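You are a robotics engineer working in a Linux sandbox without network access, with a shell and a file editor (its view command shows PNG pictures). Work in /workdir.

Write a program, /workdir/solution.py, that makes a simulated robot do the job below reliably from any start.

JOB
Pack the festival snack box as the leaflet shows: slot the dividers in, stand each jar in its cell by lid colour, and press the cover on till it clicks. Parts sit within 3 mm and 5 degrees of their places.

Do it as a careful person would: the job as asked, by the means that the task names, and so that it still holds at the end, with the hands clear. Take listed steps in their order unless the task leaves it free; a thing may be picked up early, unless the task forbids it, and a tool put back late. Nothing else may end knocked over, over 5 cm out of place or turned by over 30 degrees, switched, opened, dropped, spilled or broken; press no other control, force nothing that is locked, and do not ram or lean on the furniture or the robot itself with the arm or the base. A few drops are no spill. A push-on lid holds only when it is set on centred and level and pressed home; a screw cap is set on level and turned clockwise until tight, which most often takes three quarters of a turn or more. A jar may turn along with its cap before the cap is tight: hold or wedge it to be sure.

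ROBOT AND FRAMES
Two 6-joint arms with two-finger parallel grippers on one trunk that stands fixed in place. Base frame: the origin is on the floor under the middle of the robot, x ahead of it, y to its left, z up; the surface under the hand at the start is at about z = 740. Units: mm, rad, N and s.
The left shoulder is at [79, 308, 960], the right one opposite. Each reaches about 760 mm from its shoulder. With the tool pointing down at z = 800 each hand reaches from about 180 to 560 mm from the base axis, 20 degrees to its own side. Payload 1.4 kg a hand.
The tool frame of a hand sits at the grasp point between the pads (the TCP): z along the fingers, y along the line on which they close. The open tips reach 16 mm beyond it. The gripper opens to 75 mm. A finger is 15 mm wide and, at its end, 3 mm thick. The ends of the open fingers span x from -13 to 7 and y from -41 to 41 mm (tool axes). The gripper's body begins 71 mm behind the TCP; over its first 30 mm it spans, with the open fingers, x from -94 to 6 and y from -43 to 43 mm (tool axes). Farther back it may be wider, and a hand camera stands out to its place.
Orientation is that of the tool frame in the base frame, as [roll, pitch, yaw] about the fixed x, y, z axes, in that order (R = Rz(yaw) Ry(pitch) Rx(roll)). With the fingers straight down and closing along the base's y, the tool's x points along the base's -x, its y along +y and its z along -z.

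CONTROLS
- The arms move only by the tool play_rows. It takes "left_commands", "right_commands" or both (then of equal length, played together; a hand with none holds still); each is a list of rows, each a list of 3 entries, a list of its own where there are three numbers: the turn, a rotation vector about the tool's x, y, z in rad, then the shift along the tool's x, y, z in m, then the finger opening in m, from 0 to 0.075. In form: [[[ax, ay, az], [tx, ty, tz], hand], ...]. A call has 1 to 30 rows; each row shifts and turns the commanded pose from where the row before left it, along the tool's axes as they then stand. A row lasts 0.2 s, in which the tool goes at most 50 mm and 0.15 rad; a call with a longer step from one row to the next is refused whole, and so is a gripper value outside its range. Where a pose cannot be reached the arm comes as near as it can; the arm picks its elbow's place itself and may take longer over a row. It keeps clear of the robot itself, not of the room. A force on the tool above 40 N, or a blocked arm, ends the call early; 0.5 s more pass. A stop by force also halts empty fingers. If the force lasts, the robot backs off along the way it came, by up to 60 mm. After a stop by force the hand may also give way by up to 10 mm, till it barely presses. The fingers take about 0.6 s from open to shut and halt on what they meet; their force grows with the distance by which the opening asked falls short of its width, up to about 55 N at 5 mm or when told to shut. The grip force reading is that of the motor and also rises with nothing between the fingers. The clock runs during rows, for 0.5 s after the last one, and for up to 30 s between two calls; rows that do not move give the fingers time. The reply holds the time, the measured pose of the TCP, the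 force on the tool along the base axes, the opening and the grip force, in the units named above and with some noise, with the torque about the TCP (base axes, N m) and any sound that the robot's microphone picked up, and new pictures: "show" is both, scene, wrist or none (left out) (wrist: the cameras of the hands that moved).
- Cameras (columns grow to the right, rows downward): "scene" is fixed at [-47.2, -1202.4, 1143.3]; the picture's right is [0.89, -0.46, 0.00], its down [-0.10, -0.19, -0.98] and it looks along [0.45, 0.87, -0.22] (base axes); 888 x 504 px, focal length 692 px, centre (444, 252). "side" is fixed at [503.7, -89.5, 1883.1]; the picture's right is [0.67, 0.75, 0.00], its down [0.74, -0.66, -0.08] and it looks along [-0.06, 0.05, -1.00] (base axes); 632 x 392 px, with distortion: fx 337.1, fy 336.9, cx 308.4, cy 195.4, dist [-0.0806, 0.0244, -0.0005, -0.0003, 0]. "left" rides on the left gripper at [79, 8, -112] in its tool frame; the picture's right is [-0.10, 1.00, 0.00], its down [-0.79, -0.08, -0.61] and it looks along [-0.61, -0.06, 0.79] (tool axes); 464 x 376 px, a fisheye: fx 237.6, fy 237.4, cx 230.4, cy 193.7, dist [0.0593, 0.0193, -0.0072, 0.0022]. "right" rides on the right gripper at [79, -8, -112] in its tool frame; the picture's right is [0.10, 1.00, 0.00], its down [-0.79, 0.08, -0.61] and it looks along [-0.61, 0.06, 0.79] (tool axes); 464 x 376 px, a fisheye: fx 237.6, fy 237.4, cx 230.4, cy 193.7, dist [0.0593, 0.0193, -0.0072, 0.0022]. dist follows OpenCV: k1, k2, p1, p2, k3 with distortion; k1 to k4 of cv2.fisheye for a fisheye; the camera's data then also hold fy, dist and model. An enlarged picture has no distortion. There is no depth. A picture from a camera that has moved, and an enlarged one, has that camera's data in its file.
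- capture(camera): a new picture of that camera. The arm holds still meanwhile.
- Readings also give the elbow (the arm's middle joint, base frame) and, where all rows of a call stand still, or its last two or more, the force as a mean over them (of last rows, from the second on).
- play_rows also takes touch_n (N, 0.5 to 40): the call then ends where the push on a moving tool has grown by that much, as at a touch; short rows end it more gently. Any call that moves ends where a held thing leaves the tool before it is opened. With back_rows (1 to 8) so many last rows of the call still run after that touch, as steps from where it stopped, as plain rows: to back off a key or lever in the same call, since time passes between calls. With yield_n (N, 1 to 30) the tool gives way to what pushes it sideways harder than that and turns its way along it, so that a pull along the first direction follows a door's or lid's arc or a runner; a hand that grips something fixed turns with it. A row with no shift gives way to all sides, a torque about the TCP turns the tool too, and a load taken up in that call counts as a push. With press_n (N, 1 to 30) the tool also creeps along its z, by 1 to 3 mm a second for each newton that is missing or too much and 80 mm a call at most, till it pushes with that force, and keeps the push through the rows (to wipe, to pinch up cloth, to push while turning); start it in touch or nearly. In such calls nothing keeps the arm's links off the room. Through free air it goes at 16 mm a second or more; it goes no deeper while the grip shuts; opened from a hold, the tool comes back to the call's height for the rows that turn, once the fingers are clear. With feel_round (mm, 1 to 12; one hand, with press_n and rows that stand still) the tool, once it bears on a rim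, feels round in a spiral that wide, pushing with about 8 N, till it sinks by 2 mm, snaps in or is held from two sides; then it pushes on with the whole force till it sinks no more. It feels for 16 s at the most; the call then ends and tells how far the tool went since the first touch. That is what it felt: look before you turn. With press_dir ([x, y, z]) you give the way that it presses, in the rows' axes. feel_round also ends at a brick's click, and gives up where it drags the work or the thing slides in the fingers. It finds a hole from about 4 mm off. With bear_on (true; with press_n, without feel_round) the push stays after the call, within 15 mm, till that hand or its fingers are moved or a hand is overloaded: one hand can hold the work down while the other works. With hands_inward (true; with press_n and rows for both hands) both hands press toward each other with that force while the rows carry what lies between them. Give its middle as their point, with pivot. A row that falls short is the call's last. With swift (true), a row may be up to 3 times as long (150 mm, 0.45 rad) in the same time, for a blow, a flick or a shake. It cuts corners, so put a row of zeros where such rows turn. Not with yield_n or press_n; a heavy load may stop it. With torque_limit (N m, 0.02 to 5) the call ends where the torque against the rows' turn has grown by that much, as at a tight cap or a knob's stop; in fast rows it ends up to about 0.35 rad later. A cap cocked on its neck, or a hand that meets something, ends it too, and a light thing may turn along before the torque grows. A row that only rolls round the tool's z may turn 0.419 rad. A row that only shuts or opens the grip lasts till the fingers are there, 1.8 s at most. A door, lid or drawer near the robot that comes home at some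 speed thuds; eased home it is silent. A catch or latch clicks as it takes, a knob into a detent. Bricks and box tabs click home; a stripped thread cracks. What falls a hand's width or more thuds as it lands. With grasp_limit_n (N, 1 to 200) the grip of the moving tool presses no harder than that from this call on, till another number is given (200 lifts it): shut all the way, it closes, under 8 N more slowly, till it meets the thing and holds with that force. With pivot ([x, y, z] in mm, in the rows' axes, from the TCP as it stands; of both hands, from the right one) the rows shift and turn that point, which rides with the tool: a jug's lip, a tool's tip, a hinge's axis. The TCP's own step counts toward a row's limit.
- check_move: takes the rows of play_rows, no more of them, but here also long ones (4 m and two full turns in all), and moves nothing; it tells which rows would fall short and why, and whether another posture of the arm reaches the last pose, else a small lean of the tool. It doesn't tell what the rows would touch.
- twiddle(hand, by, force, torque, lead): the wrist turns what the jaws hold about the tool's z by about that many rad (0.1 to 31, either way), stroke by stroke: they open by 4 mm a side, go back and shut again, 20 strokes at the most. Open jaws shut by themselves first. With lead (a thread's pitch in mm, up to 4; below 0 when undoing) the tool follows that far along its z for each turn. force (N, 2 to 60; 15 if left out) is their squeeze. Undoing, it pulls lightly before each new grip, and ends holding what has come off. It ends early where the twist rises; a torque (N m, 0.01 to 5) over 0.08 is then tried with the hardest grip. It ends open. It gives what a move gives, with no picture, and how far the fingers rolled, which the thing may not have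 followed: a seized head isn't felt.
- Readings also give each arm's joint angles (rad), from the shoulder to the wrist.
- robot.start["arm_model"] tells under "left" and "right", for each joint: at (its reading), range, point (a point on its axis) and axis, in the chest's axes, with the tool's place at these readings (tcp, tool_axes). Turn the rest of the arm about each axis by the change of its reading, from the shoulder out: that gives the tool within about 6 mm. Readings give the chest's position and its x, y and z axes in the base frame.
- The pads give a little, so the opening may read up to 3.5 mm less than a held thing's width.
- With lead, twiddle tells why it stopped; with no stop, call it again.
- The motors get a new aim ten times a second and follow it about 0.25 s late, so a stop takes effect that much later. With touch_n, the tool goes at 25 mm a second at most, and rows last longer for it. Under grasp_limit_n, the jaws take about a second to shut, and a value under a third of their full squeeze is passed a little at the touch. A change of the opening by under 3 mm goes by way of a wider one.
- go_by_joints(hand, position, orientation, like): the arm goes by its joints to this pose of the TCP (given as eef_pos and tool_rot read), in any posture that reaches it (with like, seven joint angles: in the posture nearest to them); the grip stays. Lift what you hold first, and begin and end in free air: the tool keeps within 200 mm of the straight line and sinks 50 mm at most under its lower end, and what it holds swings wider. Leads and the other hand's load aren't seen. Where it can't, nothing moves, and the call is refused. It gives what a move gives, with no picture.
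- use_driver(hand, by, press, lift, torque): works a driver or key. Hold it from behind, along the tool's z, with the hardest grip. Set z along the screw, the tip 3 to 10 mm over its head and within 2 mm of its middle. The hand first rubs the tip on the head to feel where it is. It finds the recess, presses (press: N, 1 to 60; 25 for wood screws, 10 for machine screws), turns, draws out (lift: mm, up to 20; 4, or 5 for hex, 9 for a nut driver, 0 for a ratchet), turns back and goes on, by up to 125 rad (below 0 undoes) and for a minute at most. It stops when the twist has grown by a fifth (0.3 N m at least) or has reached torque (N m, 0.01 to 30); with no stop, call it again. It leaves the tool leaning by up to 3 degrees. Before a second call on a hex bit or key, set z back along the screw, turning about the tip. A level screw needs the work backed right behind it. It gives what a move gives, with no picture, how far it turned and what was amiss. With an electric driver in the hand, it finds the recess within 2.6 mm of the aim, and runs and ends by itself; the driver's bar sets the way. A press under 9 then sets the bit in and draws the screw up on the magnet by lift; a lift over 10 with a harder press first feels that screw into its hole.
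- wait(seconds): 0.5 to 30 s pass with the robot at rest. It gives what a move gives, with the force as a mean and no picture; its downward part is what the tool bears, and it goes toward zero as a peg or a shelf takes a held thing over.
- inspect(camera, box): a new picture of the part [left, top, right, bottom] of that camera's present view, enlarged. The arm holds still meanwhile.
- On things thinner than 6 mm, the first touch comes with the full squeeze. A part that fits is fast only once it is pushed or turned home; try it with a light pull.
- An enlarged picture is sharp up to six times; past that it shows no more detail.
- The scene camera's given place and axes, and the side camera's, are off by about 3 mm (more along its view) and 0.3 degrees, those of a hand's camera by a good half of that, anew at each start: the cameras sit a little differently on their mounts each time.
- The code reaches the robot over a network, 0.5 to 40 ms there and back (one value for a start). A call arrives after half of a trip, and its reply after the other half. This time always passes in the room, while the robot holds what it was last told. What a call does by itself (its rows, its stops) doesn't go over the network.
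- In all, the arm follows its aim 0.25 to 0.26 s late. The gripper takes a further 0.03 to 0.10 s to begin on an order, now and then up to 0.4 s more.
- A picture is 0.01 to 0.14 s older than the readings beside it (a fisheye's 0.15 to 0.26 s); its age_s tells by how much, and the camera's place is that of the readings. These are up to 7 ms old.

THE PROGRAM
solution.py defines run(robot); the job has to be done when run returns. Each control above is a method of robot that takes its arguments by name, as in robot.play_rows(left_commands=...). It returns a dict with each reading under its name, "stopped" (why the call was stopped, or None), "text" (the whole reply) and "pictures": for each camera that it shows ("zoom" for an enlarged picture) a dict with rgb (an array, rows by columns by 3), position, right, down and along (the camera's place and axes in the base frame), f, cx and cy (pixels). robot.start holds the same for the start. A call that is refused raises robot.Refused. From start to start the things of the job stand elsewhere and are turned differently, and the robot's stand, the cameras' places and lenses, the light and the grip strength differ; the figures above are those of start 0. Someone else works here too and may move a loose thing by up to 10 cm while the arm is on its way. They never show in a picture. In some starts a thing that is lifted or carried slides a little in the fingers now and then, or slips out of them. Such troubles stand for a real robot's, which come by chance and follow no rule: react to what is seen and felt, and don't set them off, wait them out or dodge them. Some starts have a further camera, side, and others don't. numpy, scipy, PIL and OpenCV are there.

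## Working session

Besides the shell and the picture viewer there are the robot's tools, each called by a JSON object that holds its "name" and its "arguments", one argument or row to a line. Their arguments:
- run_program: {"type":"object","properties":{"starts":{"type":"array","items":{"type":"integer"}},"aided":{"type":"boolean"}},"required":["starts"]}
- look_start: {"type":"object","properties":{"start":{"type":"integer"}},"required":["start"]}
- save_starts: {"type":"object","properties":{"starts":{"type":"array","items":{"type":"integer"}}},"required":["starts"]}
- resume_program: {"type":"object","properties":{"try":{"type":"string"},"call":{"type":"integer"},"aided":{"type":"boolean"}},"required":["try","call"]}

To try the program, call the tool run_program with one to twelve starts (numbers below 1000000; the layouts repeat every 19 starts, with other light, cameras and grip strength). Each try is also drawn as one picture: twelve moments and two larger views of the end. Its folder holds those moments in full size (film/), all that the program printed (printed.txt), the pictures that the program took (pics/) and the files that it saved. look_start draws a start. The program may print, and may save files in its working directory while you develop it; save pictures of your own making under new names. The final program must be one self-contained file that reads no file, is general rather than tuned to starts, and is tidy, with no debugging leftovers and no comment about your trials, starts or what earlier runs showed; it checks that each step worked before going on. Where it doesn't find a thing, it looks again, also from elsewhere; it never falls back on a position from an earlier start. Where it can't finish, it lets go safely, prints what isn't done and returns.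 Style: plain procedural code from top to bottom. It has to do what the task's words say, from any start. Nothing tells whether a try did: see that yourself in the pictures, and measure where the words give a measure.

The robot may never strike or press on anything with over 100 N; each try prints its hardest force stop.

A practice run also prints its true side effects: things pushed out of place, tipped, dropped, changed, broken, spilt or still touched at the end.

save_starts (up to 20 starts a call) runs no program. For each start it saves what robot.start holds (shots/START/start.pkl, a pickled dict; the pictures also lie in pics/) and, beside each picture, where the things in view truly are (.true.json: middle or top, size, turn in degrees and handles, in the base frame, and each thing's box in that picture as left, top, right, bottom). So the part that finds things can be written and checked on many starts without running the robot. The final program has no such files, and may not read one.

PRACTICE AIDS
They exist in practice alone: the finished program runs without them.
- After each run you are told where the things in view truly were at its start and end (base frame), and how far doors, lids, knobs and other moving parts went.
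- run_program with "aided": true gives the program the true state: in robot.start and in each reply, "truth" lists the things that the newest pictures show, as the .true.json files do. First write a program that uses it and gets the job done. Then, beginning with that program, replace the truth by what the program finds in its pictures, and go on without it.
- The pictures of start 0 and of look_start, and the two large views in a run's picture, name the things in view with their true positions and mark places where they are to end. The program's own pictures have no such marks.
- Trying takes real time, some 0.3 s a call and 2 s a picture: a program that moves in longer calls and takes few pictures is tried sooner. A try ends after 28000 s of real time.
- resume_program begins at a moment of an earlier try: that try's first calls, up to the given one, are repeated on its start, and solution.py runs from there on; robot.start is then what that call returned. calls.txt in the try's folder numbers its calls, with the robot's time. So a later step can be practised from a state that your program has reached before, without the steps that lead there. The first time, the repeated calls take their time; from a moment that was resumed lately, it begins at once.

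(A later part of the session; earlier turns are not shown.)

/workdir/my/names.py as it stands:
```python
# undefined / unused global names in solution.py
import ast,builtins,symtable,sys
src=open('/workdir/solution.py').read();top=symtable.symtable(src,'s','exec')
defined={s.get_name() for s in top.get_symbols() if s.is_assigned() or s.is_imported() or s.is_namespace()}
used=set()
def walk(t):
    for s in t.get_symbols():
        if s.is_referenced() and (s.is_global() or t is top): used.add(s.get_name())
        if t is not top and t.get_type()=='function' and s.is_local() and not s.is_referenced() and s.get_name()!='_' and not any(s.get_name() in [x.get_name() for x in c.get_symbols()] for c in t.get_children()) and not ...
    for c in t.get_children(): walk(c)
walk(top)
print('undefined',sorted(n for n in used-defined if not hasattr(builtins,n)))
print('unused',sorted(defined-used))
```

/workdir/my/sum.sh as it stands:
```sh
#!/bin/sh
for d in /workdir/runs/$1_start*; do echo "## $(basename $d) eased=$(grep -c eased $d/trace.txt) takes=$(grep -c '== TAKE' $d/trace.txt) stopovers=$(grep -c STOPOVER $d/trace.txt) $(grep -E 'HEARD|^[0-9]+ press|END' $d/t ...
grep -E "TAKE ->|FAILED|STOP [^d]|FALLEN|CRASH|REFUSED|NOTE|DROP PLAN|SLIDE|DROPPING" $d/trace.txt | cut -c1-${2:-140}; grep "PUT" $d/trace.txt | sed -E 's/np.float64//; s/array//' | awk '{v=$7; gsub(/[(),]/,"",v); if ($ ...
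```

```bash
cd /workdir; my/sum.sh 031 85 | grep -v DROPPING
```

```text
## 031_start76 eased=4 takes=9 stopovers=3 END real 852;
32 DROP PLAN {1: 0.11, 3: 0.02, 6: 0.24, 14: 0.01, 17: 0.27}
68 FALLEN long 0 [-164.     5.3    0.3][-51.3  51.1 -79.4] [(0.8, 360, [-164.0, 5.0, 
78 TAKE -> False
80 TAKE -> False
86 FALLEN long 0 [-163.1    6.2    1.3][51.6 47.8 76.4] [(0.8, 354, [-163.0, 6.0, 1.0
219 FALLEN short 3 [-141.6  279.3    4.1][-55.8  56.  -77. ] [(0.8, 197, [-142.0, 279
241 PACK FAILED
## 031_start77 eased=5 takes=24 stopovers=5 HEARD thud;HEARD thud;END real 1359;
35 DROP PLAN {1: 0.29, 2: 0.03, 10: 0.05, 11: 0.2, 17: 0.23}
65 FALLEN long 1 [-137.9   -6.1   10.9][ 79.9 -54.2 -52.5] [(1.0, 437, [-138.0, -6.0,
116 FALLEN short 4 [-179.4  282.5    0.5][51.8 51.8 78.8] [(0.91, 131, [-179.0, 283.0
176 TAKE -> False
178 TAKE -> False
184 FALLEN short 4 [-181.8  281.5   10.6][-71.3  64.9 -65.3] [(0.97, 185, [-182.0, 28
397 FALLEN red 11 False [(0.95, 19, [48.0, -100.0, 10.0]), (0.92, 22, [48.0, -98.0, 9
403 FALLEN red 11 False [(1.0, 21, [101.0, -275.0, 4.0]), (0.95, 19, [104.0, -295.0, 
409 FALLEN red 11 False [(0.72, 18, [-31.0, -210.0, 15.0]), (0.78, 18, [-44.0, -258.0
415 FALLEN red 11 False [(1.0, 25, [55.0, -91.0, 7.0]), (0.89, 17, [41.0, -99.0, 7.0]
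421 FALLEN red 11 False [(0.5, 12, [18.0, -237.0, 62.0]), (0.43, 20, [65.0, -283.0, 1
427 FALLEN red 11 False [(0.77, 17, [82.0, -281.0, 4.0]), (0.62, 13, [142.0, -273.0, 
434 FALLEN red 11 False [(0.82, 23, [-43.0, -34.0, 39.0]), (0.54, 26, [-120.0, -57.0,
440 FALLEN red 11 [156.1  37.8  65. ][108.5   0.3   4.2] [(1.0, 9, [103.0, -203.0, 9.
462 FALLEN red 11 False [(0.51, 44, [130.0, -51.0, 57.0]), (0.48, 45, [176.0, 124.0, 
468 FALLEN red 11 [101.  -11.1  18.9][58.4 46.5 77.1] [(0.64, 57, [123.0, -5.0, 0.0])
522 PACK FAILED
## 031_start79 eased=6 takes=29 stopovers=5 HEARD thud;HEARD thud;press 10;HEARD snap;press 17;press 2;END real 1454;
32 DROP PLAN {1: 0.12, 3: 0.28, 6: 0.02, 13: 0.13, 17: 0.24}
70 FALLEN long 1 [-127.1    7.6    1.5][-69.2  69.4 -69.4] [(0.95, 338, [-127.0, 8.0,
70 == SLIDE long 1 left [ -1.1 -45. ]
84 FALLEN long 1 [-127.6  -35.6    1.5][-69.2  69.4 -69.4] [(0.99, 346, [-128.0, -36.
166 NOTE left hand out of reach, approached as far as the arm can: row 8 (row 8: the 
169 NOTE left hand out of reach, approached as far as the arm can: row 2 (row 2: the 
172 NOTE left hand out of reach, approached as far as the arm can: row 2 (row 2: the 
175 FALLEN short 4 [-157.5  270.2    1.2][-51.6 -51.5  78.9] [(0.96, 102, [-157.0, 27
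203 TAKE -> False
211 TAKE -> False
217 FALLEN short 4 [-156.8  270.5    1.3][-52.3 -52.9  78.5] [(0.97, 209, [-157.0, 27
226 TAKE -> False
456 TAKE -> False
494 FALLEN cover 17 [ 16.7 282.2   0. ][-0. -0. -0.] [(0.62, 835, [17.0, 282.0, -1.0]
531 PUT cover 17 True off ((1.2), ([0.2, 0.2, 0.6]))
## 031_start80 eased=6 takes=26 stopovers=2 HEARD thud;HEARD thud;HEARD thud;press 10;HEARD snap;press 17;press 2;END real 1244;
32 DROP PLAN {0: 0.01, 3: 0.12, 10: 0.18, 14: 0.16, 17: 0.17}
47 FALLEN long 0 [-169.9   -3.8    8.1][  0.5  -0.3 -90.2] [(0.93, 418, [-170.0, -4.0
125 FALLEN short 4 [-148.7  278.4    0. ][ -0.    0.  -90.1] [(0.84, 371, [-149.0, 27
318 STOP stopped in row 10 (right hand): the held thing left the tool; the commanded 
326 FALLEN green 9 [ -74.8 -409.    23.7][67.9 77.4 77. ] [(1.0, 62, [-75.0, -409.0, 
366 FALLEN green 9 [ -72.6 -407.1   21.6][55.6 80.3 67.9] [(1.0, 66, [-73.0, -407.0, 
438 FALLEN cover 17 [ 11.9 290.    0. ][-0.   0.  -0.1] [(0.74, 1004, [12.0, 290.0, -
471 PUT cover 17 True off ((1.3), ([0.3, 0.2, 0.7]))
## 031_start81 eased=6 takes=35 stopovers=8 HEARD thud;HEARD thud;press 10;HEARD snap;press 17;press 2;END real 1657;
33 DROP PLAN {0: 0.16, 2: 0.28, 5: 0.12, 12: 0.19, 17: 0.28}
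49 FALLEN long 1 [-175.5    0.1   11. ][ 83.  -82.7 -59.2] [(0.98, 441, [-175.0, 0.0,
123 FALLEN short 4 False [(1.0, 99, [-158.0, 266.0, 1.0]), (1.0, 97, [-158.0, 266.0, 
129 FALLEN short 4 [-157.4  265.6    1.5][ 52.  -52.3 -79.2] [(1.0, 131, [-157.0, 266
185 TAKE -> False
193 TAKE -> False
199 FALLEN short 4 [-156.6  265.9    1.2][ 52.1 -52.2 -78.9] [(0.95, 203, [-157.0, 26
207 STOP stopped in row 1 (left hand): the force on the tool passed its limit at 40 N
211 TAKE -> False
219 TAKE -> False
225 FALLEN short 4 [-159.5  265.2    1. ][ 49.7 -49.8 -79.8] [(1.0, 227, [-160.0, 265
234 TAKE -> False
497 TAKE -> False
579 TAKE -> False
585 FALLEN green 14 [  6.7 -95.4  10.9][-22.5  22.8 157.3] [(0.93, 87, [7.0, -95.0, 1
600 FALLEN green 14 [ -4.5 -83.1   4. ][  0.   0. -12.] [(0.9, 82, [-3.0, -83.0, 4.0]
650 PUT cover 17 True off ((1.3), ([0.1, 0.3, 0.2]))
## 031_start82 eased=6 takes=23 stopovers=0 HEARD thud;HEARD thud;HEARD thud;HEARD snap;press 10;press 17;press 2;END real 1171;
32 DROP PLAN {1: 0.23, 2: 0.17, 5: 0.02, 13: 0.15, 17: 0.22}
66 FALLEN long 1 [-133.1   -1.5    9.4][ -0.1   0.3 -90.3] [(0.95, 515, [-133.0, -1.0
98 FALLEN short 2 [-110.3  276.7    8.9][  0.    0.1 -91.8] [(0.98, 397, [-110.0, 277
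398 FALLEN cover 17 [ 20.3 289.7   0. ][ 0.   0.  -0.1] [(0.7, 962, [20.0, 290.0, -2.
427 PUT cover 17 True off ((1.4), ([-0. ,  0.2,  0.5]))
## 031_start83 eased=6 takes=27 stopovers=2 HEARD thud;HEARD thud;press 10;HEARD snap;press 17;press 2;END real 1362;
33 DROP PLAN {1: 0.19, 2: 0.11, 7: 0.17, 15: 0.19, 17: 0.12}
73 FALLEN long 1 [-133.    -1.3    8.6][ 0.   0.2 90. ] [(0.96, 542, [-133.0, -1.0, 9
109 FALLEN short 4 [-184.6  279.5    0. ][  0.   -0.  -90.6] [(0.94, 425, [-185.0, 28
179 TAKE -> False
228 FALLEN green 12 [ -32.3 -174.8   21.6][82.5 37.6 20.7] [(0.98, 59, [-32.0, -175.0
478 FALLEN cover 17 [ 20.5 291.    0. ][0.  0.  0.1] [(0.66, 885, [21.0, 291.0, -1.0]
512 PUT cover 17 True off ((0.9), ([0.4, 0.4, 0.1]))
## 031_start86 eased=6 takes=26 stopovers=3 HEARD thud;HEARD thud;HEARD thud;press 10;HEARD snap;press 17;press 2;END real 1463;
32 DROP PLAN {1: 0.06, 3: 0.02, 6: 0.28, 16: 0.28, 17: 0.16}
65 FALLEN long 1 [-127.    -3.5    1.5][-69.3  69.3 -69.3] [(0.99, 343, [-127.0, -3.0
65 == SLIDE long 1 right [ 0.4 45. ]
79 FALLEN long 1 [-127.1   41.7    1.5][-69.3  69.3 -69.3] [(1.0, 351, [-127.0, 42.0,
151 FALLEN short 3 False [(0.69, 98, [-144.0, 285.0, 1.0]), (0.63, 81, [-145.0, 285.0
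157 FALLEN short 3 [-144.7  285.     3.6][59.8 59.4 75.1] [(0.77, 111, [-145.0, 285.0
191 TAKE -> False
263 FALLEN yellow 6 False [(0.73, 11, [-69.0, 22.0, -12.0]), (0.71, 10, [-46.0, 42.0,
269 FALLEN yellow 6 False [(0.65, 11, [17.0, -75.0, -23.0]), (0.61, 11, [114.0, -249.
275 FALLEN yellow 6 False [(1.0, 16, [6.0, -75.0, -32.0]), (0.52, 12, [35.0, 78.0, 17
281 FALLEN yellow 6 [-104.9 -310.7   21.6][ 44.  109.  115.5] [(0.9, 38, [-105.0, -31
491 FALLEN cover 17 [  9.1 287.3   0. ][-0.   0.  -0.1] [(0.64, 867, [9.0, 287.0, -0.
534 PUT cover 17 True off ((1.2), ([0.4, 0.3, 0.5]))
## 031_start87 eased=6 takes=38 stopovers=7 HEARD thud;HEARD thud;HEARD thud;press 10;HEARD snap;press 17;press 2;END real 1735;
34 DROP PLAN {0: 0.08, 4: 0.06, 8: 0.24, 12: 0.24, 17: 0.09}
48 FALLEN long 0 [-165.6   -3.4    1.9][-57.6  58.  -75.9] [(0.89, 222, [-166.0, -3.0
84 TAKE -> False
92 TAKE -> False
98 FALLEN long 0 [-164.4   -0.8    9.5][69.4 61.8 65.9] [(0.97, 437, [-164.0, -1.0, 9
145 TAKE -> False
147 TAKE -> False
153 FALLEN short 3 [-114.1  274.5   13.2][-87.6  88.  -55.3] [(0.97, 220, [-114.0, 27
199 == SLIDE short 3 left [  2.5 -65. ]
211 FALLEN short 3 [-108.7  211.5   -1.1][-52.   51.9 -78.8] [(0.91, 216, [-109.0, 21
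223 TAKE -> False
231 TAKE -> False
238 FALLEN short 3 [-106.9  211.1    1.5][-69.4  69.  -69. ] [(0.96, 174, [-107.0, 21
261 FALLEN short 3 [-105.4  210.7    1.5][-69.3  69.3 -69.3] [(0.98, 226, [-105.0, 21
491 TAKE -> False
493 TAKE -> False
499 FALLEN yellow 6 False [(0.35, 34, [-35.0, -43.0, 18.0]), (0.41, 12, [58.0, -6.0, 
505 FALLEN yellow 6 False [(0.53, 28, [88.0, -14.0, 2.0]), (0.48, 40, [158.0, 34.0, 3
511 FALLEN yellow 6 [-58.  -27.6   4. ][ -0.    0.  -92.6] [(0.69, 45, [-57.0, -28.0,
513 TAKE -> False
515 TAKE -> False
521 FALLEN yellow 6 False [(0.4, 36, [-35.0, -46.0, 19.0]), (0.35, 35, [-32.0, -23.0,
527 FALLEN yellow 6 False [(0.45, 43, [112.0, -16.0, -20.0]), (0.47, 27, [93.0, -51.0
533 FALLEN yellow 6 [-57.6 -28.2   4. ][ -0.    0.  -92.1] [(0.73, 46, [-57.0, -29.0,
535 TAKE -> False
581 TAKE -> False
595 FALLEN cover 17 [ 26.3 290.5   0. ][ 0.  -0.   0.3] [(0.65, 885, [26.0, 291.0, -2
581 PUT cover 17 False off ((290.3), ([ 11.8, 289.9, -27. ]))
630 PUT cover 17 True off ((1.8), ([0.2, 0.2, 1. ]))
## 031_start91 eased=5 takes=18 stopovers=0 HEARD thud;HEARD thud;END real 1008;
36 DROP PLAN {1: 0.2, 4: 0.13, 6: 0.12, 12: 0.11, 17: 0.01}
70 FALLEN long 1 [-132.2   -2.2    9.6][ -0.1   0.3 -89.9] [(0.93, 506, [-132.0, -2.0
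151 FALLEN short 3 [-185.1  280.1    0. ][ -0.    0.  -90.1] [(0.93, 408, [-185.0, 28
313 FALLEN green 14 [ -22.1 -173.4   16.8][ 52.   93.3 114.5] [(0.95, 35, [-22.0, -17
347 PACK FAILED
## 031_start92 eased=1 takes=4 stopovers=2 HEARD thud;END real 475;
37 DROP PLAN {0: 0.27, 3: 0.07, 5: 0.13, 12: 0.07, 17: 0.28}
53 FALLEN long 0 [-166.2   -2.     1.7][-57.3  57.6 -75.8] [(0.93, 220, [-166.0, -2.0
77 TAKE -> False
79 TAKE -> False
85 FALLEN long 0 [-107.4   -3.8    1.4][ 53.3 -52.9 -78.1] [(0.99, 427, [-107.0, -4.0
85 PACK FAILED
## 031_start94 eased=6 takes=29 stopovers=1 HEARD thud;HEARD thud;HEARD thud;HEARD thud;press 10;HEARD snap;press 17;press 2;END real 1309;
32 DROP PLAN {0: 0.21, 4: 0.11, 9: 0.15, 16: 0.29, 17: 0.07}
47 FALLEN long 0 [-169.7   -2.2    8.4][ 0.3  0.2 90. ] [(0.96, 492, [-170.0, -2.0, 8
145 FALLEN short 2 [-115.4  281.    11.6][-80.3 -80.3  61.2] [(0.76, 211, [-115.0, 28
201 TAKE -> False
497 FALLEN cover 17 [ 23.7 293.4   0. ][ 0.  -0.  -0.1] [(0.71, 960, [24.0, 293.0, -1
531 PUT cover 17 True off ((1.0), ([0.5, 0.3, 0.3]))
```

```bash
cd /workdir && cat build.sh && ls src my && wc -l src/*
```

```text
#!/bin/sh
# dev build by default; "final" strips the tracing
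cd /workdir
if [ "$1" = final ]; then cat src/p*.py | grep -v '# DEV$' > solution.py; else cat src/p*.py my/dev.py $1 > solution.py; fi
python3 -c "compile(open('solution.py').read(),'s','exec')"
my:
a.png
acc.py
b.png
ba.py
c.png
c1.py
cal.pkl
cov.py
dbg.py
dev.py
disc.py
e1.py
e2.py
e3.py
e4.py
e5.py
e6.py
e7.py
e8.py
ed.py
fake.py
fall.py
kin.py
l1.py
l2.py
leads.pkl
m1.py
m1.txt
m10.py
m11.py
m12.py
m13.py
m14.py
m15.py
m16.py
m2.py
m3.py
m4.py
m5.py
m6.py
m7.py
m8.py
m9.py
mont.py
mv0.py
mv1.py
names.py
obs.pkl
pl.py
plantest.py
rec.py
scenes0.png
scenes12.png
scenes18.png
scenes6.png
show.py
src_before_recovery
src_run023
src_run029
sum.sh
t.py
track.py
tri.py
tshort.py
vis.py
x1.py
x10.py
x11.py
x5.py
x6.py
x7.py
x8.py
x9.py

src:
p1_geometry.py
p2_shapes.py
p3_vision.py
p4_filter.py
p5_motion.py
p6_find.py
p7_plan.py
p8_steps.py
  150 src/p1_geometry.py
  156 src/p2_shapes.py
  147 src/p3_vision.py
  184 src/p4_filter.py
  260 src/p5_motion.py
  273 src/p6_find.py
  145 src/p7_plan.py
  320 src/p8_steps.py
 1635 total
```

```bash
cd /workdir && ./build.sh final && wc solution.py && python my/names.py 2>&1 | tail -20; sed -n 1,420p solution.py
```

```text
 1631 10954 80109 solution.py
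unused local scene_of to_camera
unused local settle bias
unused local obstacles without
unused local by_notches depth
unused local missing kind
unused local fallen_guesses w
unused local fallen_guesses pics
unused local fallen_guesses taken
unused local discover_fallen mask
unused local find_parts pic
unused local divider_grips on_top
unused local divider_grips across
unused local grasp_at things
unused local best_transfer puts
unused local plan_transfer place
unused local plan_transfer puts_at
unused local push q
unused local undone w
undefined []
unused ['jar_shape', 'run']
"""Packs the festival snack box: dividers, jars by lid colour, cover.

The hand cameras measure the parts by fitting their outlines. One Kalman filter holds the places of all
parts together with the errors of both arms' readings. Units are mm, rad and N.
"""
import itertools

import cv2
import numpy as np
from scipy.linalg import block_diag
from scipy.ndimage import correlate1d
from scipy.spatial import ConvexHull
from scipy.spatial.transform import Rotation

HANDS = ('left', 'right')
SIDE = {'left': 1.0, 'right': -1.0}
OTHER = {'left': 'right', 'right': 'left'}


# ---------------------------------------------------------------- frames

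def rot(v):
    return cv2.Rodrigues(np.array(v, float))[0]


def rotvec(R):
    return Rotation.from_matrix(R).as_rotvec()


def frame(R, p):
    T = np.eye(4)
    T[:3, :3], T[:3, 3] = R, p
    return T


def inv(T):
    return frame(T[:3, :3].T, -T[:3, :3].T @ T[:3, 3])


def shift(x=0.0, y=0.0, z=0.0, yaw=0.0):
    return frame(rot([0, 0, yaw]), [x, y, z])


def rolled(angle):
    return frame(rot([angle, 0, 0]), 0)


def apply(T, P):
    return np.asarray(P, float) @ T[:3, :3].T + T[:3, 3]


def twist(v):
    return frame(rot(v[3:]), v[:3])


def untwist(T):
    return np.r_[T[:3, 3], rotvec(T[:3, :3])]


def adjoint(T):
    """Carries a small shift and turn from the frame T into the frame in which T is given."""
    x, y, z = T[:3, 3]
    A = np.zeros((6, 6))
    A[:3, :3] = A[3:, 3:] = T[:3, :3]
    A[:3, 3:] = np.array([[0, -z, y], [z, 0, -x], [-y, x, 0]]) @ T[:3, :3]
    return A


def yaw_of(T):
    return np.arctan2(T[1, 0], T[0, 0])


def length(v, axis=None):
    return np.linalg.norm(v, axis=axis)


# ---------------------------------------------------------------- the arms' kinematics

SHOULDER = {hand: np.array([60.0, 300.0 * SIDE[hand], 960.0]) for hand in HANDS}
LINKS = np.array([[0, 0, 0], [20, 0, 0], [0, 0, 264], [245, 0, 60], [0, 0, -74], [0, 0, 0]], float)
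AXES = np.array([[0, 0, 1], [0, 1, 0], [0, 1, 0], [0, 1, 0], [1, 0, 0], [0, 0, 1]], float)
TOOL_DOWN = np.diag([-1.0, 1.0, -1.0])
FLANGE = frame(TOOL_DOWN, [-44, 0, -166.3])
PAD = np.array([0.0, 0.0, 8.0])       # the point between the pads that is put on a part, in the tool's frame
LONGEST_SPAN = 513.5
JOINT_RANGE = np.radians([[-100, -60, -60, -82, -80, -112], [100, 100, 65, -7, 80, 112]])


def tool_axes(heading, tilt=0.0, lean=0.0):
    """heading: the way from the camera to the fingers; tilt: fingers swung that way; lean: swung to its left."""
    return rot([0, 0, heading]) @ rot([lean, 0, 0]) @ rot([0, -tilt, 0]) @ TOOL_DOWN


def link_frames(hand, q):
    frames = [frame(np.eye(3), SHOULDER[hand])]
    for link, axis, angle in zip(LINKS, AXES, q):
        frames.append(frames[-1] @ frame(rot(axis * angle), link))
    return np.array(frames[1:] + [frames[-1] @ FLANGE])


def forward(hand, q):
    return link_frames(hand, q)[-1]


def inverse(hand, T):
    """The joint angles for a tool pose. A pose out of reach is drawn in toward the shoulder."""
    wrist = (T @ inv(FLANGE))[:3, 3] - SHOULDER[hand]
    swing = np.arctan2(wrist[1], wrist[0])
    M = rot([0, 0, -swing]) @ T[:3, :3] @ TOOL_DOWN
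    pitch, lean, roll = np.arctan2(M[0, 2], M[2, 2]), -np.arcsin(M[1, 2]), np.arctan2(M[1, 0], M[1, 1])
    out = length(wrist[:2]) - LINKS[1, 0] - LINKS[4, 2] * np.sin(pitch)
    up = wrist[2] - LINKS[4, 2] * np.cos(pitch)
    out = min(out, np.sqrt(max(LONGEST_SPAN ** 2 - up ** 2, 0)))
    span, upper, fore = np.hypot(out, up), length(LINKS[2]), length(LINKS[3])
    at_shoulder = np.arccos(np.clip((upper ** 2 + span ** 2 - fore ** 2) / (2 * upper * span), -1, 1))
    at_wrist = np.arccos(np.clip((fore ** 2 + span ** 2 - upper ** 2) / (2 * fore * span), -1, 1))
    shoulder = np.pi / 2 - np.arctan2(up, out) - at_shoulder
    forearm = at_wrist - np.arctan2(up, out) + np.arctan2(LINKS[3, 2], LINKS[3, 0])
    return np.array([swing, shoulder, forearm - shoulder, pitch - forearm, lean, roll])


def jacobian(hand, q, point=(0, 0, 0)):
    """Shift of a point of the tool and turn of the tool, in base axes, for each joint."""
    frames = link_frames(hand, q)
    axes = np.einsum('nij,nj->ni', frames[:6, :3, :3], AXES)
    return np.c_[np.cross(axes, apply(frames[-1], point) - frames[:6, :3, 3]), axes].T


def weight_torques(hand, q):
    """Rough torques of the arm's own weight on its joints, in N m."""
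    frames = link_frames(hand, q)
    centres = np.vstack([frames[2:5, :3, 3], apply(frames[5], [0, 0, -70])])
    weights = np.outer([15, 10, 5, 7], [0, 0, -0.001])
    return np.array([np.cross(centres - T[:3, 3], weights)[max(j - 2, 0):].sum(0) @ T[:3, :3] @ AXES[j]
                     for j, T in enumerate(frames[:6])])


def band(hand, q):
    """The joints stick until the command leads them by this much."""
    return np.radians([0.48, 0.38 + 0.11 * weight_torques(hand, q)[1], 1.03, 0.9, 0.78, 0.83])


def read_joints(reply, hand):
    """The joint angles of a reply, counted as above, and refined by the finer reading of the tool's place."""
    q = np.delete(np.array(reply[hand + '_joint angles'], float), 2) - np.array([0, 0, 1, 1, 1, 0]) * np.pi / 2
    q *= [-SIDE[hand], 1, 1, 1, SIDE[hand], SIDE[hand]]
    J = jacobian(hand, q)[:3]
    return q + J.T @ np.linalg.solve(J @ J.T + np.eye(3) * 140.0 ** 2, reply[hand + '_eef_pos'] - forward(hand, q)[:3, 3])


# ---------------------------------------------------------------- the parts of the kit

BOARD = 752.0                 # height given to the surface under the box; the arms are calibrated against it
BOX = (89.5, 118.6, 33.0)     # half depth, half width, height
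FLOOR = 4.0
PITCH = 58.0
CELLS = PITCH * np.array([(x, y) for x in (1, 0, -1) for y in (1.5, 0.5, -0.5, -1.5)])
JAR = (22.0, 52.0)            # radius, height
HALF_LENGTH = {'long': 115.5, 'short': 86.5}
DIVIDER_HEIGHT = 28.0
COVER = (93.8, 123.3, 37.0)
COVER_SEAT = 27.0             # height of the cover's lower edge on the closed box
KNOB_TOP = 64.0
COLOURS = ('red', 'green', 'yellow', 'blue')
WEIGHT = dict(long=0.2, short=0.15, cover=1.9, **dict.fromkeys(COLOURS, 0.45))

# Usual, lowest and highest tint (log R/G, log G/B) of each material.
PAINT = {
    'board':  ((0.03, 0.12), (-0.2, -0.2), (0.3, 0.5)),
    'ivory':  ((0.05, 0.2), (-0.15, -0.15), (0.3, 0.8)),
    'bright': ((0.05, 0.15), (-0.15, -0.15), (0.3, 0.7)),
    'maroon': ((0.95, 0.15), (0.35, -0.4), (2.6, 1.2)),
    'gold':   ((0.25, 1.0), (-0.05, 0.17), (0.55, 2.5)),
    'orange': ((0.7, 1.0), (0.3, 0.3), (1.2, 2.5)),
    'amber':  ((0.7, 1.0), (0.22, 0.3), (1.2, 2.5)),
    'red':    ((1.2, 0.0), (0.25, -0.4), (2.8, 0.5)),
    'green':  ((-0.9, 0.55), (-2.8, 0.05), (-0.15, 1.6)),
    'blue':   ((-0.6, -0.8), (-2.0, -2.0), (0.0, -0.15)),
    'yellow': ((0.2, 1.4), (-0.05, 0.35), (0.5, 3.0)),
    'brown':  ((0.3, 0.35), (-0.3, -0.3), (1.0, 1.5)),
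    'hand':   ((0.05, 0.05), (-0.3, -0.3), (0.5, 0.8)),
}
PAINT_NUMBER = {paint: number for number, paint in enumerate(PAINT)}
LIT = [PAINT_NUMBER['bright'], PAINT_NUMBER['amber']]      # the dividers' top faces, which catch the light
USUAL, LOWEST, HIGHEST = np.array(list(PAINT.values())).transpose(1, 0, 2)


def solid(points, paint, traced=True, spacing=4.0):
    """A convex piece. Its marks lie along its edges: place, direction and the normals of the two faces."""
    points = np.array(points, float)
    hull = ConvexHull(points)
    normals, marks = hull.equations[:, :3], []
    for i, neighbours in enumerate(hull.neighbors if traced else []):
        for k, j in enumerate(neighbours):
            if i < j and normals[i] @ normals[j] < 0.9999:
                a, b = points[np.delete(hull.simplices[i], k)]
                count = int(length(b - a) / spacing + 0.7)
                marks += [np.r_[a + (n + 0.5) / count * (b - a), (b - a) / length(b - a), normals[i], normals[j]]
                          for n in range(count)]
    planes = hull.equations[np.unique(hull.equations.round(4) + 0.0, axis=0, return_index=True)[1]]
    return dict(points=points, planes=planes, paint=PAINT_NUMBER[paint], marks=np.reshape(marks, (-1, 12)),
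                middle=points.mean(0), radius=length(points - points.mean(0), 1).max())


def swollen(piece, margin):
    return dict(piece, planes=piece['planes'] - [0, 0, 0, margin])


def corners(xs, ys, zs):
    return np.array(list(itertools.product(xs, ys, zs)), float)


def rings(*sizes):
    turn = np.arange(32) * np.pi / 16
    return np.vstack([np.c_[r * np.cos(turn), r * np.sin(turn), np.full(32, z)] for r, z in sizes])


def box_shape(x=BOX[0], y=BOX[1], top=BOX[2], wall=2.5, rib=4.85, deep=5.5, floor=FLOOR):
    shape = [solid(corners((-x, x), (-y, y), (0, floor)), 'gold', False)]
    for s in (-1, 1):
        shape += [solid(corners((s * x, s * (x - wall)), (-y, y), (floor, top)), 'maroon'),
                  solid(corners((-x, x), (s * y, s * (y - wall)), (floor, top)), 'maroon'),
                  solid(corners((s * x, s * (x + 10)), (-62, 62), (0, 6.5)), 'hand', False),
                  solid(corners((-54, 54), (s * y, s * (y + 10)), (0, 6.5)), 'hand', False)]
        for side in (-1, 1):
            cut = [(side * u, z) for u, z in ((1.8, floor), (rib, floor), (rib, top), (4.2, top), (1.8, top - 4))]
            shape += [solid([(s * (x - wall - d), at + u, z) for u, z in cut for d in (0, deep)], 'gold')
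                      for at in (-PITCH, 0, PITCH)]
            shape += [solid([(at + u, s * (y - wall - d), z) for u, z in cut for d in (0, deep)], 'gold')
                      for at in (-PITCH / 2, PITCH / 2)]
    return shape


def jar_shape(colour, radius=JAR[0], neck=39.6, top=JAR[1], bevel=1.5, flat=20.0):
    return [solid(rings((radius, neck), (radius, top - bevel), (flat, top)), colour),
            solid(rings((20.5, 0), (20.5, neck)), 'brown', False)]


def plate(cut, paint):
    return solid([(x, y, z) for x, z in cut for y in (-1.5, 1.5)], paint)


def long_shape(end=HALF_LENGTH['long'], top=DIVIDER_HEIGHT, mouth=3.8, bevel=2.5):
    shape = [plate([(s * x, z) for s in (-1, 1) for x, z in ((end - bevel, 0), (end, bevel), (end, 14))], 'ivory')]
    for a, b in itertools.pairwise((-2 * end, -PITCH, 0, PITCH, 2 * end)):
        cut = [(np.clip(x, -end, end), z) for u, z in ((1.8, 14), (1.8, top - 2.5), (mouth, top - 0.1), (mouth, top))
               for x in (a + u, b - u)]
        shape += [plate(cut[:6], 'ivory'), plate(cut[4:], 'bright')]
    return shape


def short_shape(end=HALF_LENGTH['short'], top=DIVIDER_HEIGHT, bevel=2.5, notch=2.0):
    shape = [plate([(x, z) for x in (-end, end) for z in (top - 0.1, top)], 'amber'),
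             plate([(x, z) for x in (-end, end) for z in (14, top - 0.1)], 'orange'),
             plate([(s * (PITCH / 2 - notch), z) for s in (-1, 1) for z in (0, 14)], 'orange')]
    cut = ((PITCH / 2 + notch, 14), (PITCH / 2 + notch, 0), (end - bevel, 0), (end, bevel), (end, 14))
    return shape + [plate([(s * x, z) for x, z in cut], 'orange') for s in (-1, 1)]


def flat_shape(shape, lit, rim):
    """A divider that lies on its side catches the light with its broad face."""
    plates = [piece['points'] for piece in shape if piece['paint'] not in LIT]
    return ([solid(points * [1, 0.03, 1] + [0, y, 0], lit) for points in plates for y in (-1.5, 1.5)]
            + [solid(points, rim, False) for points in plates])


def cover_shape(x=COVER[0], y=COVER[1], roof=COVER[2], top=KNOB_TOP, wall=3.2, band=4.4, head=14.9, stem=9.0, thick=9.6):
    shape = [solid(rings((stem, top - thick - 4), (head, top - thick), (head, top - 1.5), (head - 1.5, top)), 'gold', spacing=3),
             solid(rings((stem, roof + 4), (stem, top - thick - 4)), 'gold'),
             solid(rings((14, roof), (stem, roof + 4)), 'gold')]
    for s in (-1, 1):
        shape += [solid(corners((s * x, s * (x - wall)), (-y, y), (0, band)), 'gold'),
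                  solid(corners((-x, x), (s * y, s * (y - wall)), (0, band)), 'gold'),
                  solid(corners((s * (x - wall), s * (x - 6)), (-58, 58), (8, 9)), 'gold')]
    return shape


def hand_shape(gap):
    """What a hand hides in the pictures, with a margin."""
    shape = [solid(corners((-94, 8), (-58, 58), (-110, -68)), 'hand', False),
             solid(corners((-84, -4), (-40, 40), (-270, -110)), 'hand', False)]
    for s in (-1, 1):
        tip = corners((-5, 8), (s * (gap / 2 - 2), s * (gap / 2 + 5)), (18,))
        root = corners((-70, 8), (s * (gap / 2 - 1), s * (gap / 2 + 32)), (-70,))
        shape.append(solid(np.vstack([tip, root]), 'hand', False))
    return shape


SHAPES = dict(box=box_shape(), long=long_shape(), short=short_shape(), cover=cover_shape(),
              **{colour: jar_shape(colour) for colour in COLOURS})
SHAPES['flat long'] = flat_shape(SHAPES['long'], 'bright', 'board')
SHAPES['flat short'] = flat_shape(SHAPES['short'], 'amber', 'orange')
# The block that each kind fills, the corners of its underside, and the pieces of it that a hand must keep off.
BLOCK = {kind: solid(corners((-x, x), (-y, y), (0, z)), 'board', False) for kind, (x, y, z) in dict(
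    box=BOX, cover=COVER, **{kind: (end, 1.5, DIVIDER_HEIGHT) for kind, end in HALF_LENGTH.items()}).items()}
BLOCK.update(dict.fromkeys(COLOURS, solid(rings((JAR[0], 0), JAR)[::2], 'board', False)))
FEET = {kind: block['points'][block['points'][:, 2] == 0] for kind, block in BLOCK.items()}
BULK = {kind: [block] for kind, block in BLOCK.items()}
BULK.update(cover=[BLOCK['cover'], SHAPES['cover'][0]],
            box=[swollen(piece, 1.5) for piece in SHAPES['box'] if piece['paint'] == PAINT_NUMBER['maroon']])


def shape_of(kind, T):
    return SHAPES['flat ' + kind if kind in HALF_LENGTH and T[2, 2] < 0.7 else kind]


# ---------------------------------------------------------------- fitting a shape to a picture

def project(pic, P):
    return P[..., :2] / np.maximum(P[..., 2:], 1e-3) * pic['f'] + pic['centre']


def in_picture(pic, uv, margin=4):
    return np.all((uv > margin) & (uv < np.array(pic['rgb'].shape[1::-1]) - 1 - margin), -1)


def sample(image, uv):
    uv = np.clip(uv, -1e4, 1e4).astype(np.float32)
    return cv2.remap(image, uv[..., 0], uv[..., 1], cv2.INTER_LINEAR, borderMode=cv2.BORDER_REPLICATE)


def tint(rgb):
    return -np.diff(np.log(rgb + 8.0))


def likeness(tints, paint):
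    odd = np.maximum(np.maximum(LOWEST[paint] - tints, tints - HIGHEST[paint]), 0).sum(-1)
    return np.exp(-(odd / 0.15) ** 2)


def cast(pic, scene, uv):
    """The paint and the number of the solid that each pixel sees. scene: (pose in the camera's frame, shape) pairs."""
    rays = np.c_[(uv - pic['centre']) / pic['f'], np.ones(len(uv))]
    unit = rays / length(rays, 1)[:, None]
    depth, paint, owner = np.full(len(uv), 1e6), np.zeros(len(uv), int), np.full(len(uv), -1)
    for number, (T, piece) in enumerate((T, piece) for T, shape in scene for piece in shape):
        middle = apply(T, piece['middle'])
        near = np.flatnonzero((unit @ middle) ** 2 > middle @ middle - piece['radius'] ** 2)
        if len(near):
            normals = piece['planes'][:, :3] @ T[:3, :3].T
            slope = rays[near] @ normals.T + 1e-12
            meet = (normals @ T[:3, 3] - piece['planes'][:, 3]) / slope
            enter = np.where(slope < 0, meet, -1e9).max(1)
            hit = (enter > 0) & (enter < np.where(slope > 0, meet, 1e9).min(1)) & (enter < depth[near])
            depth[near[hit]], paint[near[hit]], owner[near[hit]] = enter[hit], piece['paint'], number
    return paint, owner


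def outline(pic, T, shape, others):
    """The visible marks on a shape's outline: places, pixels, outward normals, and the paints inside and outside."""
    marks = np.vstack([np.c_[piece['marks'], np.full(len(piece['marks']), i)] for i, piece in enumerate(shape)])
    view = marks[:, :3] - inv(T)[:3, 3]
    P = apply(T, marks[:, :3])
    uv = project(pic, P)
    keep = (np.sum(view * marks[:, 6:9], 1) * np.sum(view * marks[:, 9:12], 1) < 0) & (P[:, 2] > 20) & in_picture(pic, uv)
    marks, view, uv = marks[keep], view[keep], uv[keep]
    across = np.cross(view, marks[:, 3:6])
    across *= np.sign(np.sum(across * (marks[:, 6:9] + marks[:, 9:12]), 1))[:, None]
    normal = (across @ T[:3, :3].T)[:, :2]
    normal /= length(normal, 1)[:, None] + 1e-9
    seen = cast(pic, [(T, shape)] + others, np.vstack([uv + k * normal for k in (-1.6, -0.2, 0.5, 2.5)]))
    paint, owner = (a.reshape(4, len(uv)) for a in seen)
    keep = ((owner[1] == marks[:, 12]) & (paint[0] == paint[1]) & (paint[1] != paint[2]) & (paint[2] == paint[3])
            & (paint[2] != PAINT_NUMBER['hand']))
    return marks[keep, :3], uv[keep], normal[keep], paint[1, keep], paint[2, keep]


def edge_scores(pic, uv, normal, inner, outer, reach):
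    """How well each place along the normals looks like the step from the inner paint to the outer, and where it lies."""
    steps = np.arange(-reach - 3, reach + 4)
    line = uv[:, None] + steps[:, None] * normal[:, None]
    along = normal[:, None, ::-1] * [1, -1]
    rgb = np.mean([sample(pic['rgb'], line + k * along) for k in (-1.5, -0.5, 0.5, 1.5)], 0)
    inside, outside = (rgb[:, 1:-5] + rgb[:, 2:-4]) / 2, (rgb[:, 4:-2] + rgb[:, 5:-1]) / 2
    way = (USUAL[inner] - USUAL[outer]) * [1, 0.6]
    step = np.sum((tint(inside) - tint(outside)) * (way / (length(way, 1)[:, None] + 1e-9))[:, None], 2)
    brighter = np.log((inside.sum(2) + 24) / (outside.sum(2) + 24))
    alike, lit = length(way, 1)[:, None] < 0.1, np.isin(inner, LIT)[:, None]
    step = np.where(lit, np.maximum(step * ~alike, brighter), np.where(alike, np.abs(brighter), step))
    score = (np.tanh(np.maximum(step - 0.04, 0) / 0.2) * likeness(tint(inside), inner[:, None])
             * (0.6 + 0.4 * likeness(tint(outside), outer[:, None])))
    slope = correlate1d(length(rgb[:, 2:] - rgb[:, :-2], 2), [0.2, 0.6, 0.2], axis=1)
    before, here, after = slope[:, 1:-3], slope[:, 2:-2], slope[:, 3:-1]
    peak = (here >= before) & (here > after)
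    return score * peak, steps[3:-3] + peak * 0.5 * (before - after) / np.minimum(before - 2 * here + after, -1e-6)


def best_match(score, J, z, scale):
    """A search by a shrinking cloud of guesses for the change of z that puts most marks on an edge."""
    rng = np.random.default_rng(0)
    score, J = score[::len(J) // 250 + 1], J[::len(J) // 250 + 1]
    cloud = rng.normal(size=(1500, len(z))) * 1.3 * scale
    for blur in np.geomspace(max(0.35 * np.median(length(J, 1)) * scale, 1.2), 1.0, 6):
        width = int(2 * blur) + 1
        padded = np.pad(score, ((0, 0), (width + 1, width + 1)))
        soft = np.max([np.roll(padded, k, 1) * np.exp(-0.5 * (k / blur) ** 2) for k in range(-width, width + 1)], 0)
        at = np.clip(np.rint(cloud @ J.T).astype(int) + soft.shape[1] // 2, 0, soft.shape[1] - 1)
        merit = soft[np.arange(len(J)), at].mean(1) - 0.004 * np.sum((z + cloud) ** 2, 1)
        best = cloud[np.argsort(-merit)[:60]]
        pick = rng.integers(60, size=(3, 900))
        cloud = np.vstack([best, best[pick[0] // 3] + 0.5 * (best[pick[1]] - best[pick[2]])])
    return best[0]


def fit(views, shape, spread):
    """Moves a shape onto its outline in one or more views, by z times the columns of spread (one sigma each).

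    A view is a picture, the shape's pose in the camera's frame, and the other things in that frame.
    Gives z, the information on it, the visible marks, and which of them lie on an edge.
    """
    unit = np.eye(spread.shape[1])
    z = np.zeros(len(unit))
    for scale in (1.0, 0.3, 0, 0):
        outlines = [(pic, T, *outline(pic, T @ twist(spread @ z), shape, others)) for pic, T, others in views]
        marks = np.vstack([traced[2] for traced in outlines])
        if len(marks) < 8:
            return dict(z=z, info=0 * unit, marks=marks, good=np.zeros(len(marks), bool))
        nudges = [twist(spread @ (z + 0.01 * e)) for e in unit]
        J = np.hstack([[np.sum((project(pic, apply(T @ nudge, X)) - uv) * normal, 1) / 0.01 for nudge in nudges]
                       for pic, T, X, uv, normal, _, _ in outlines]).T
```

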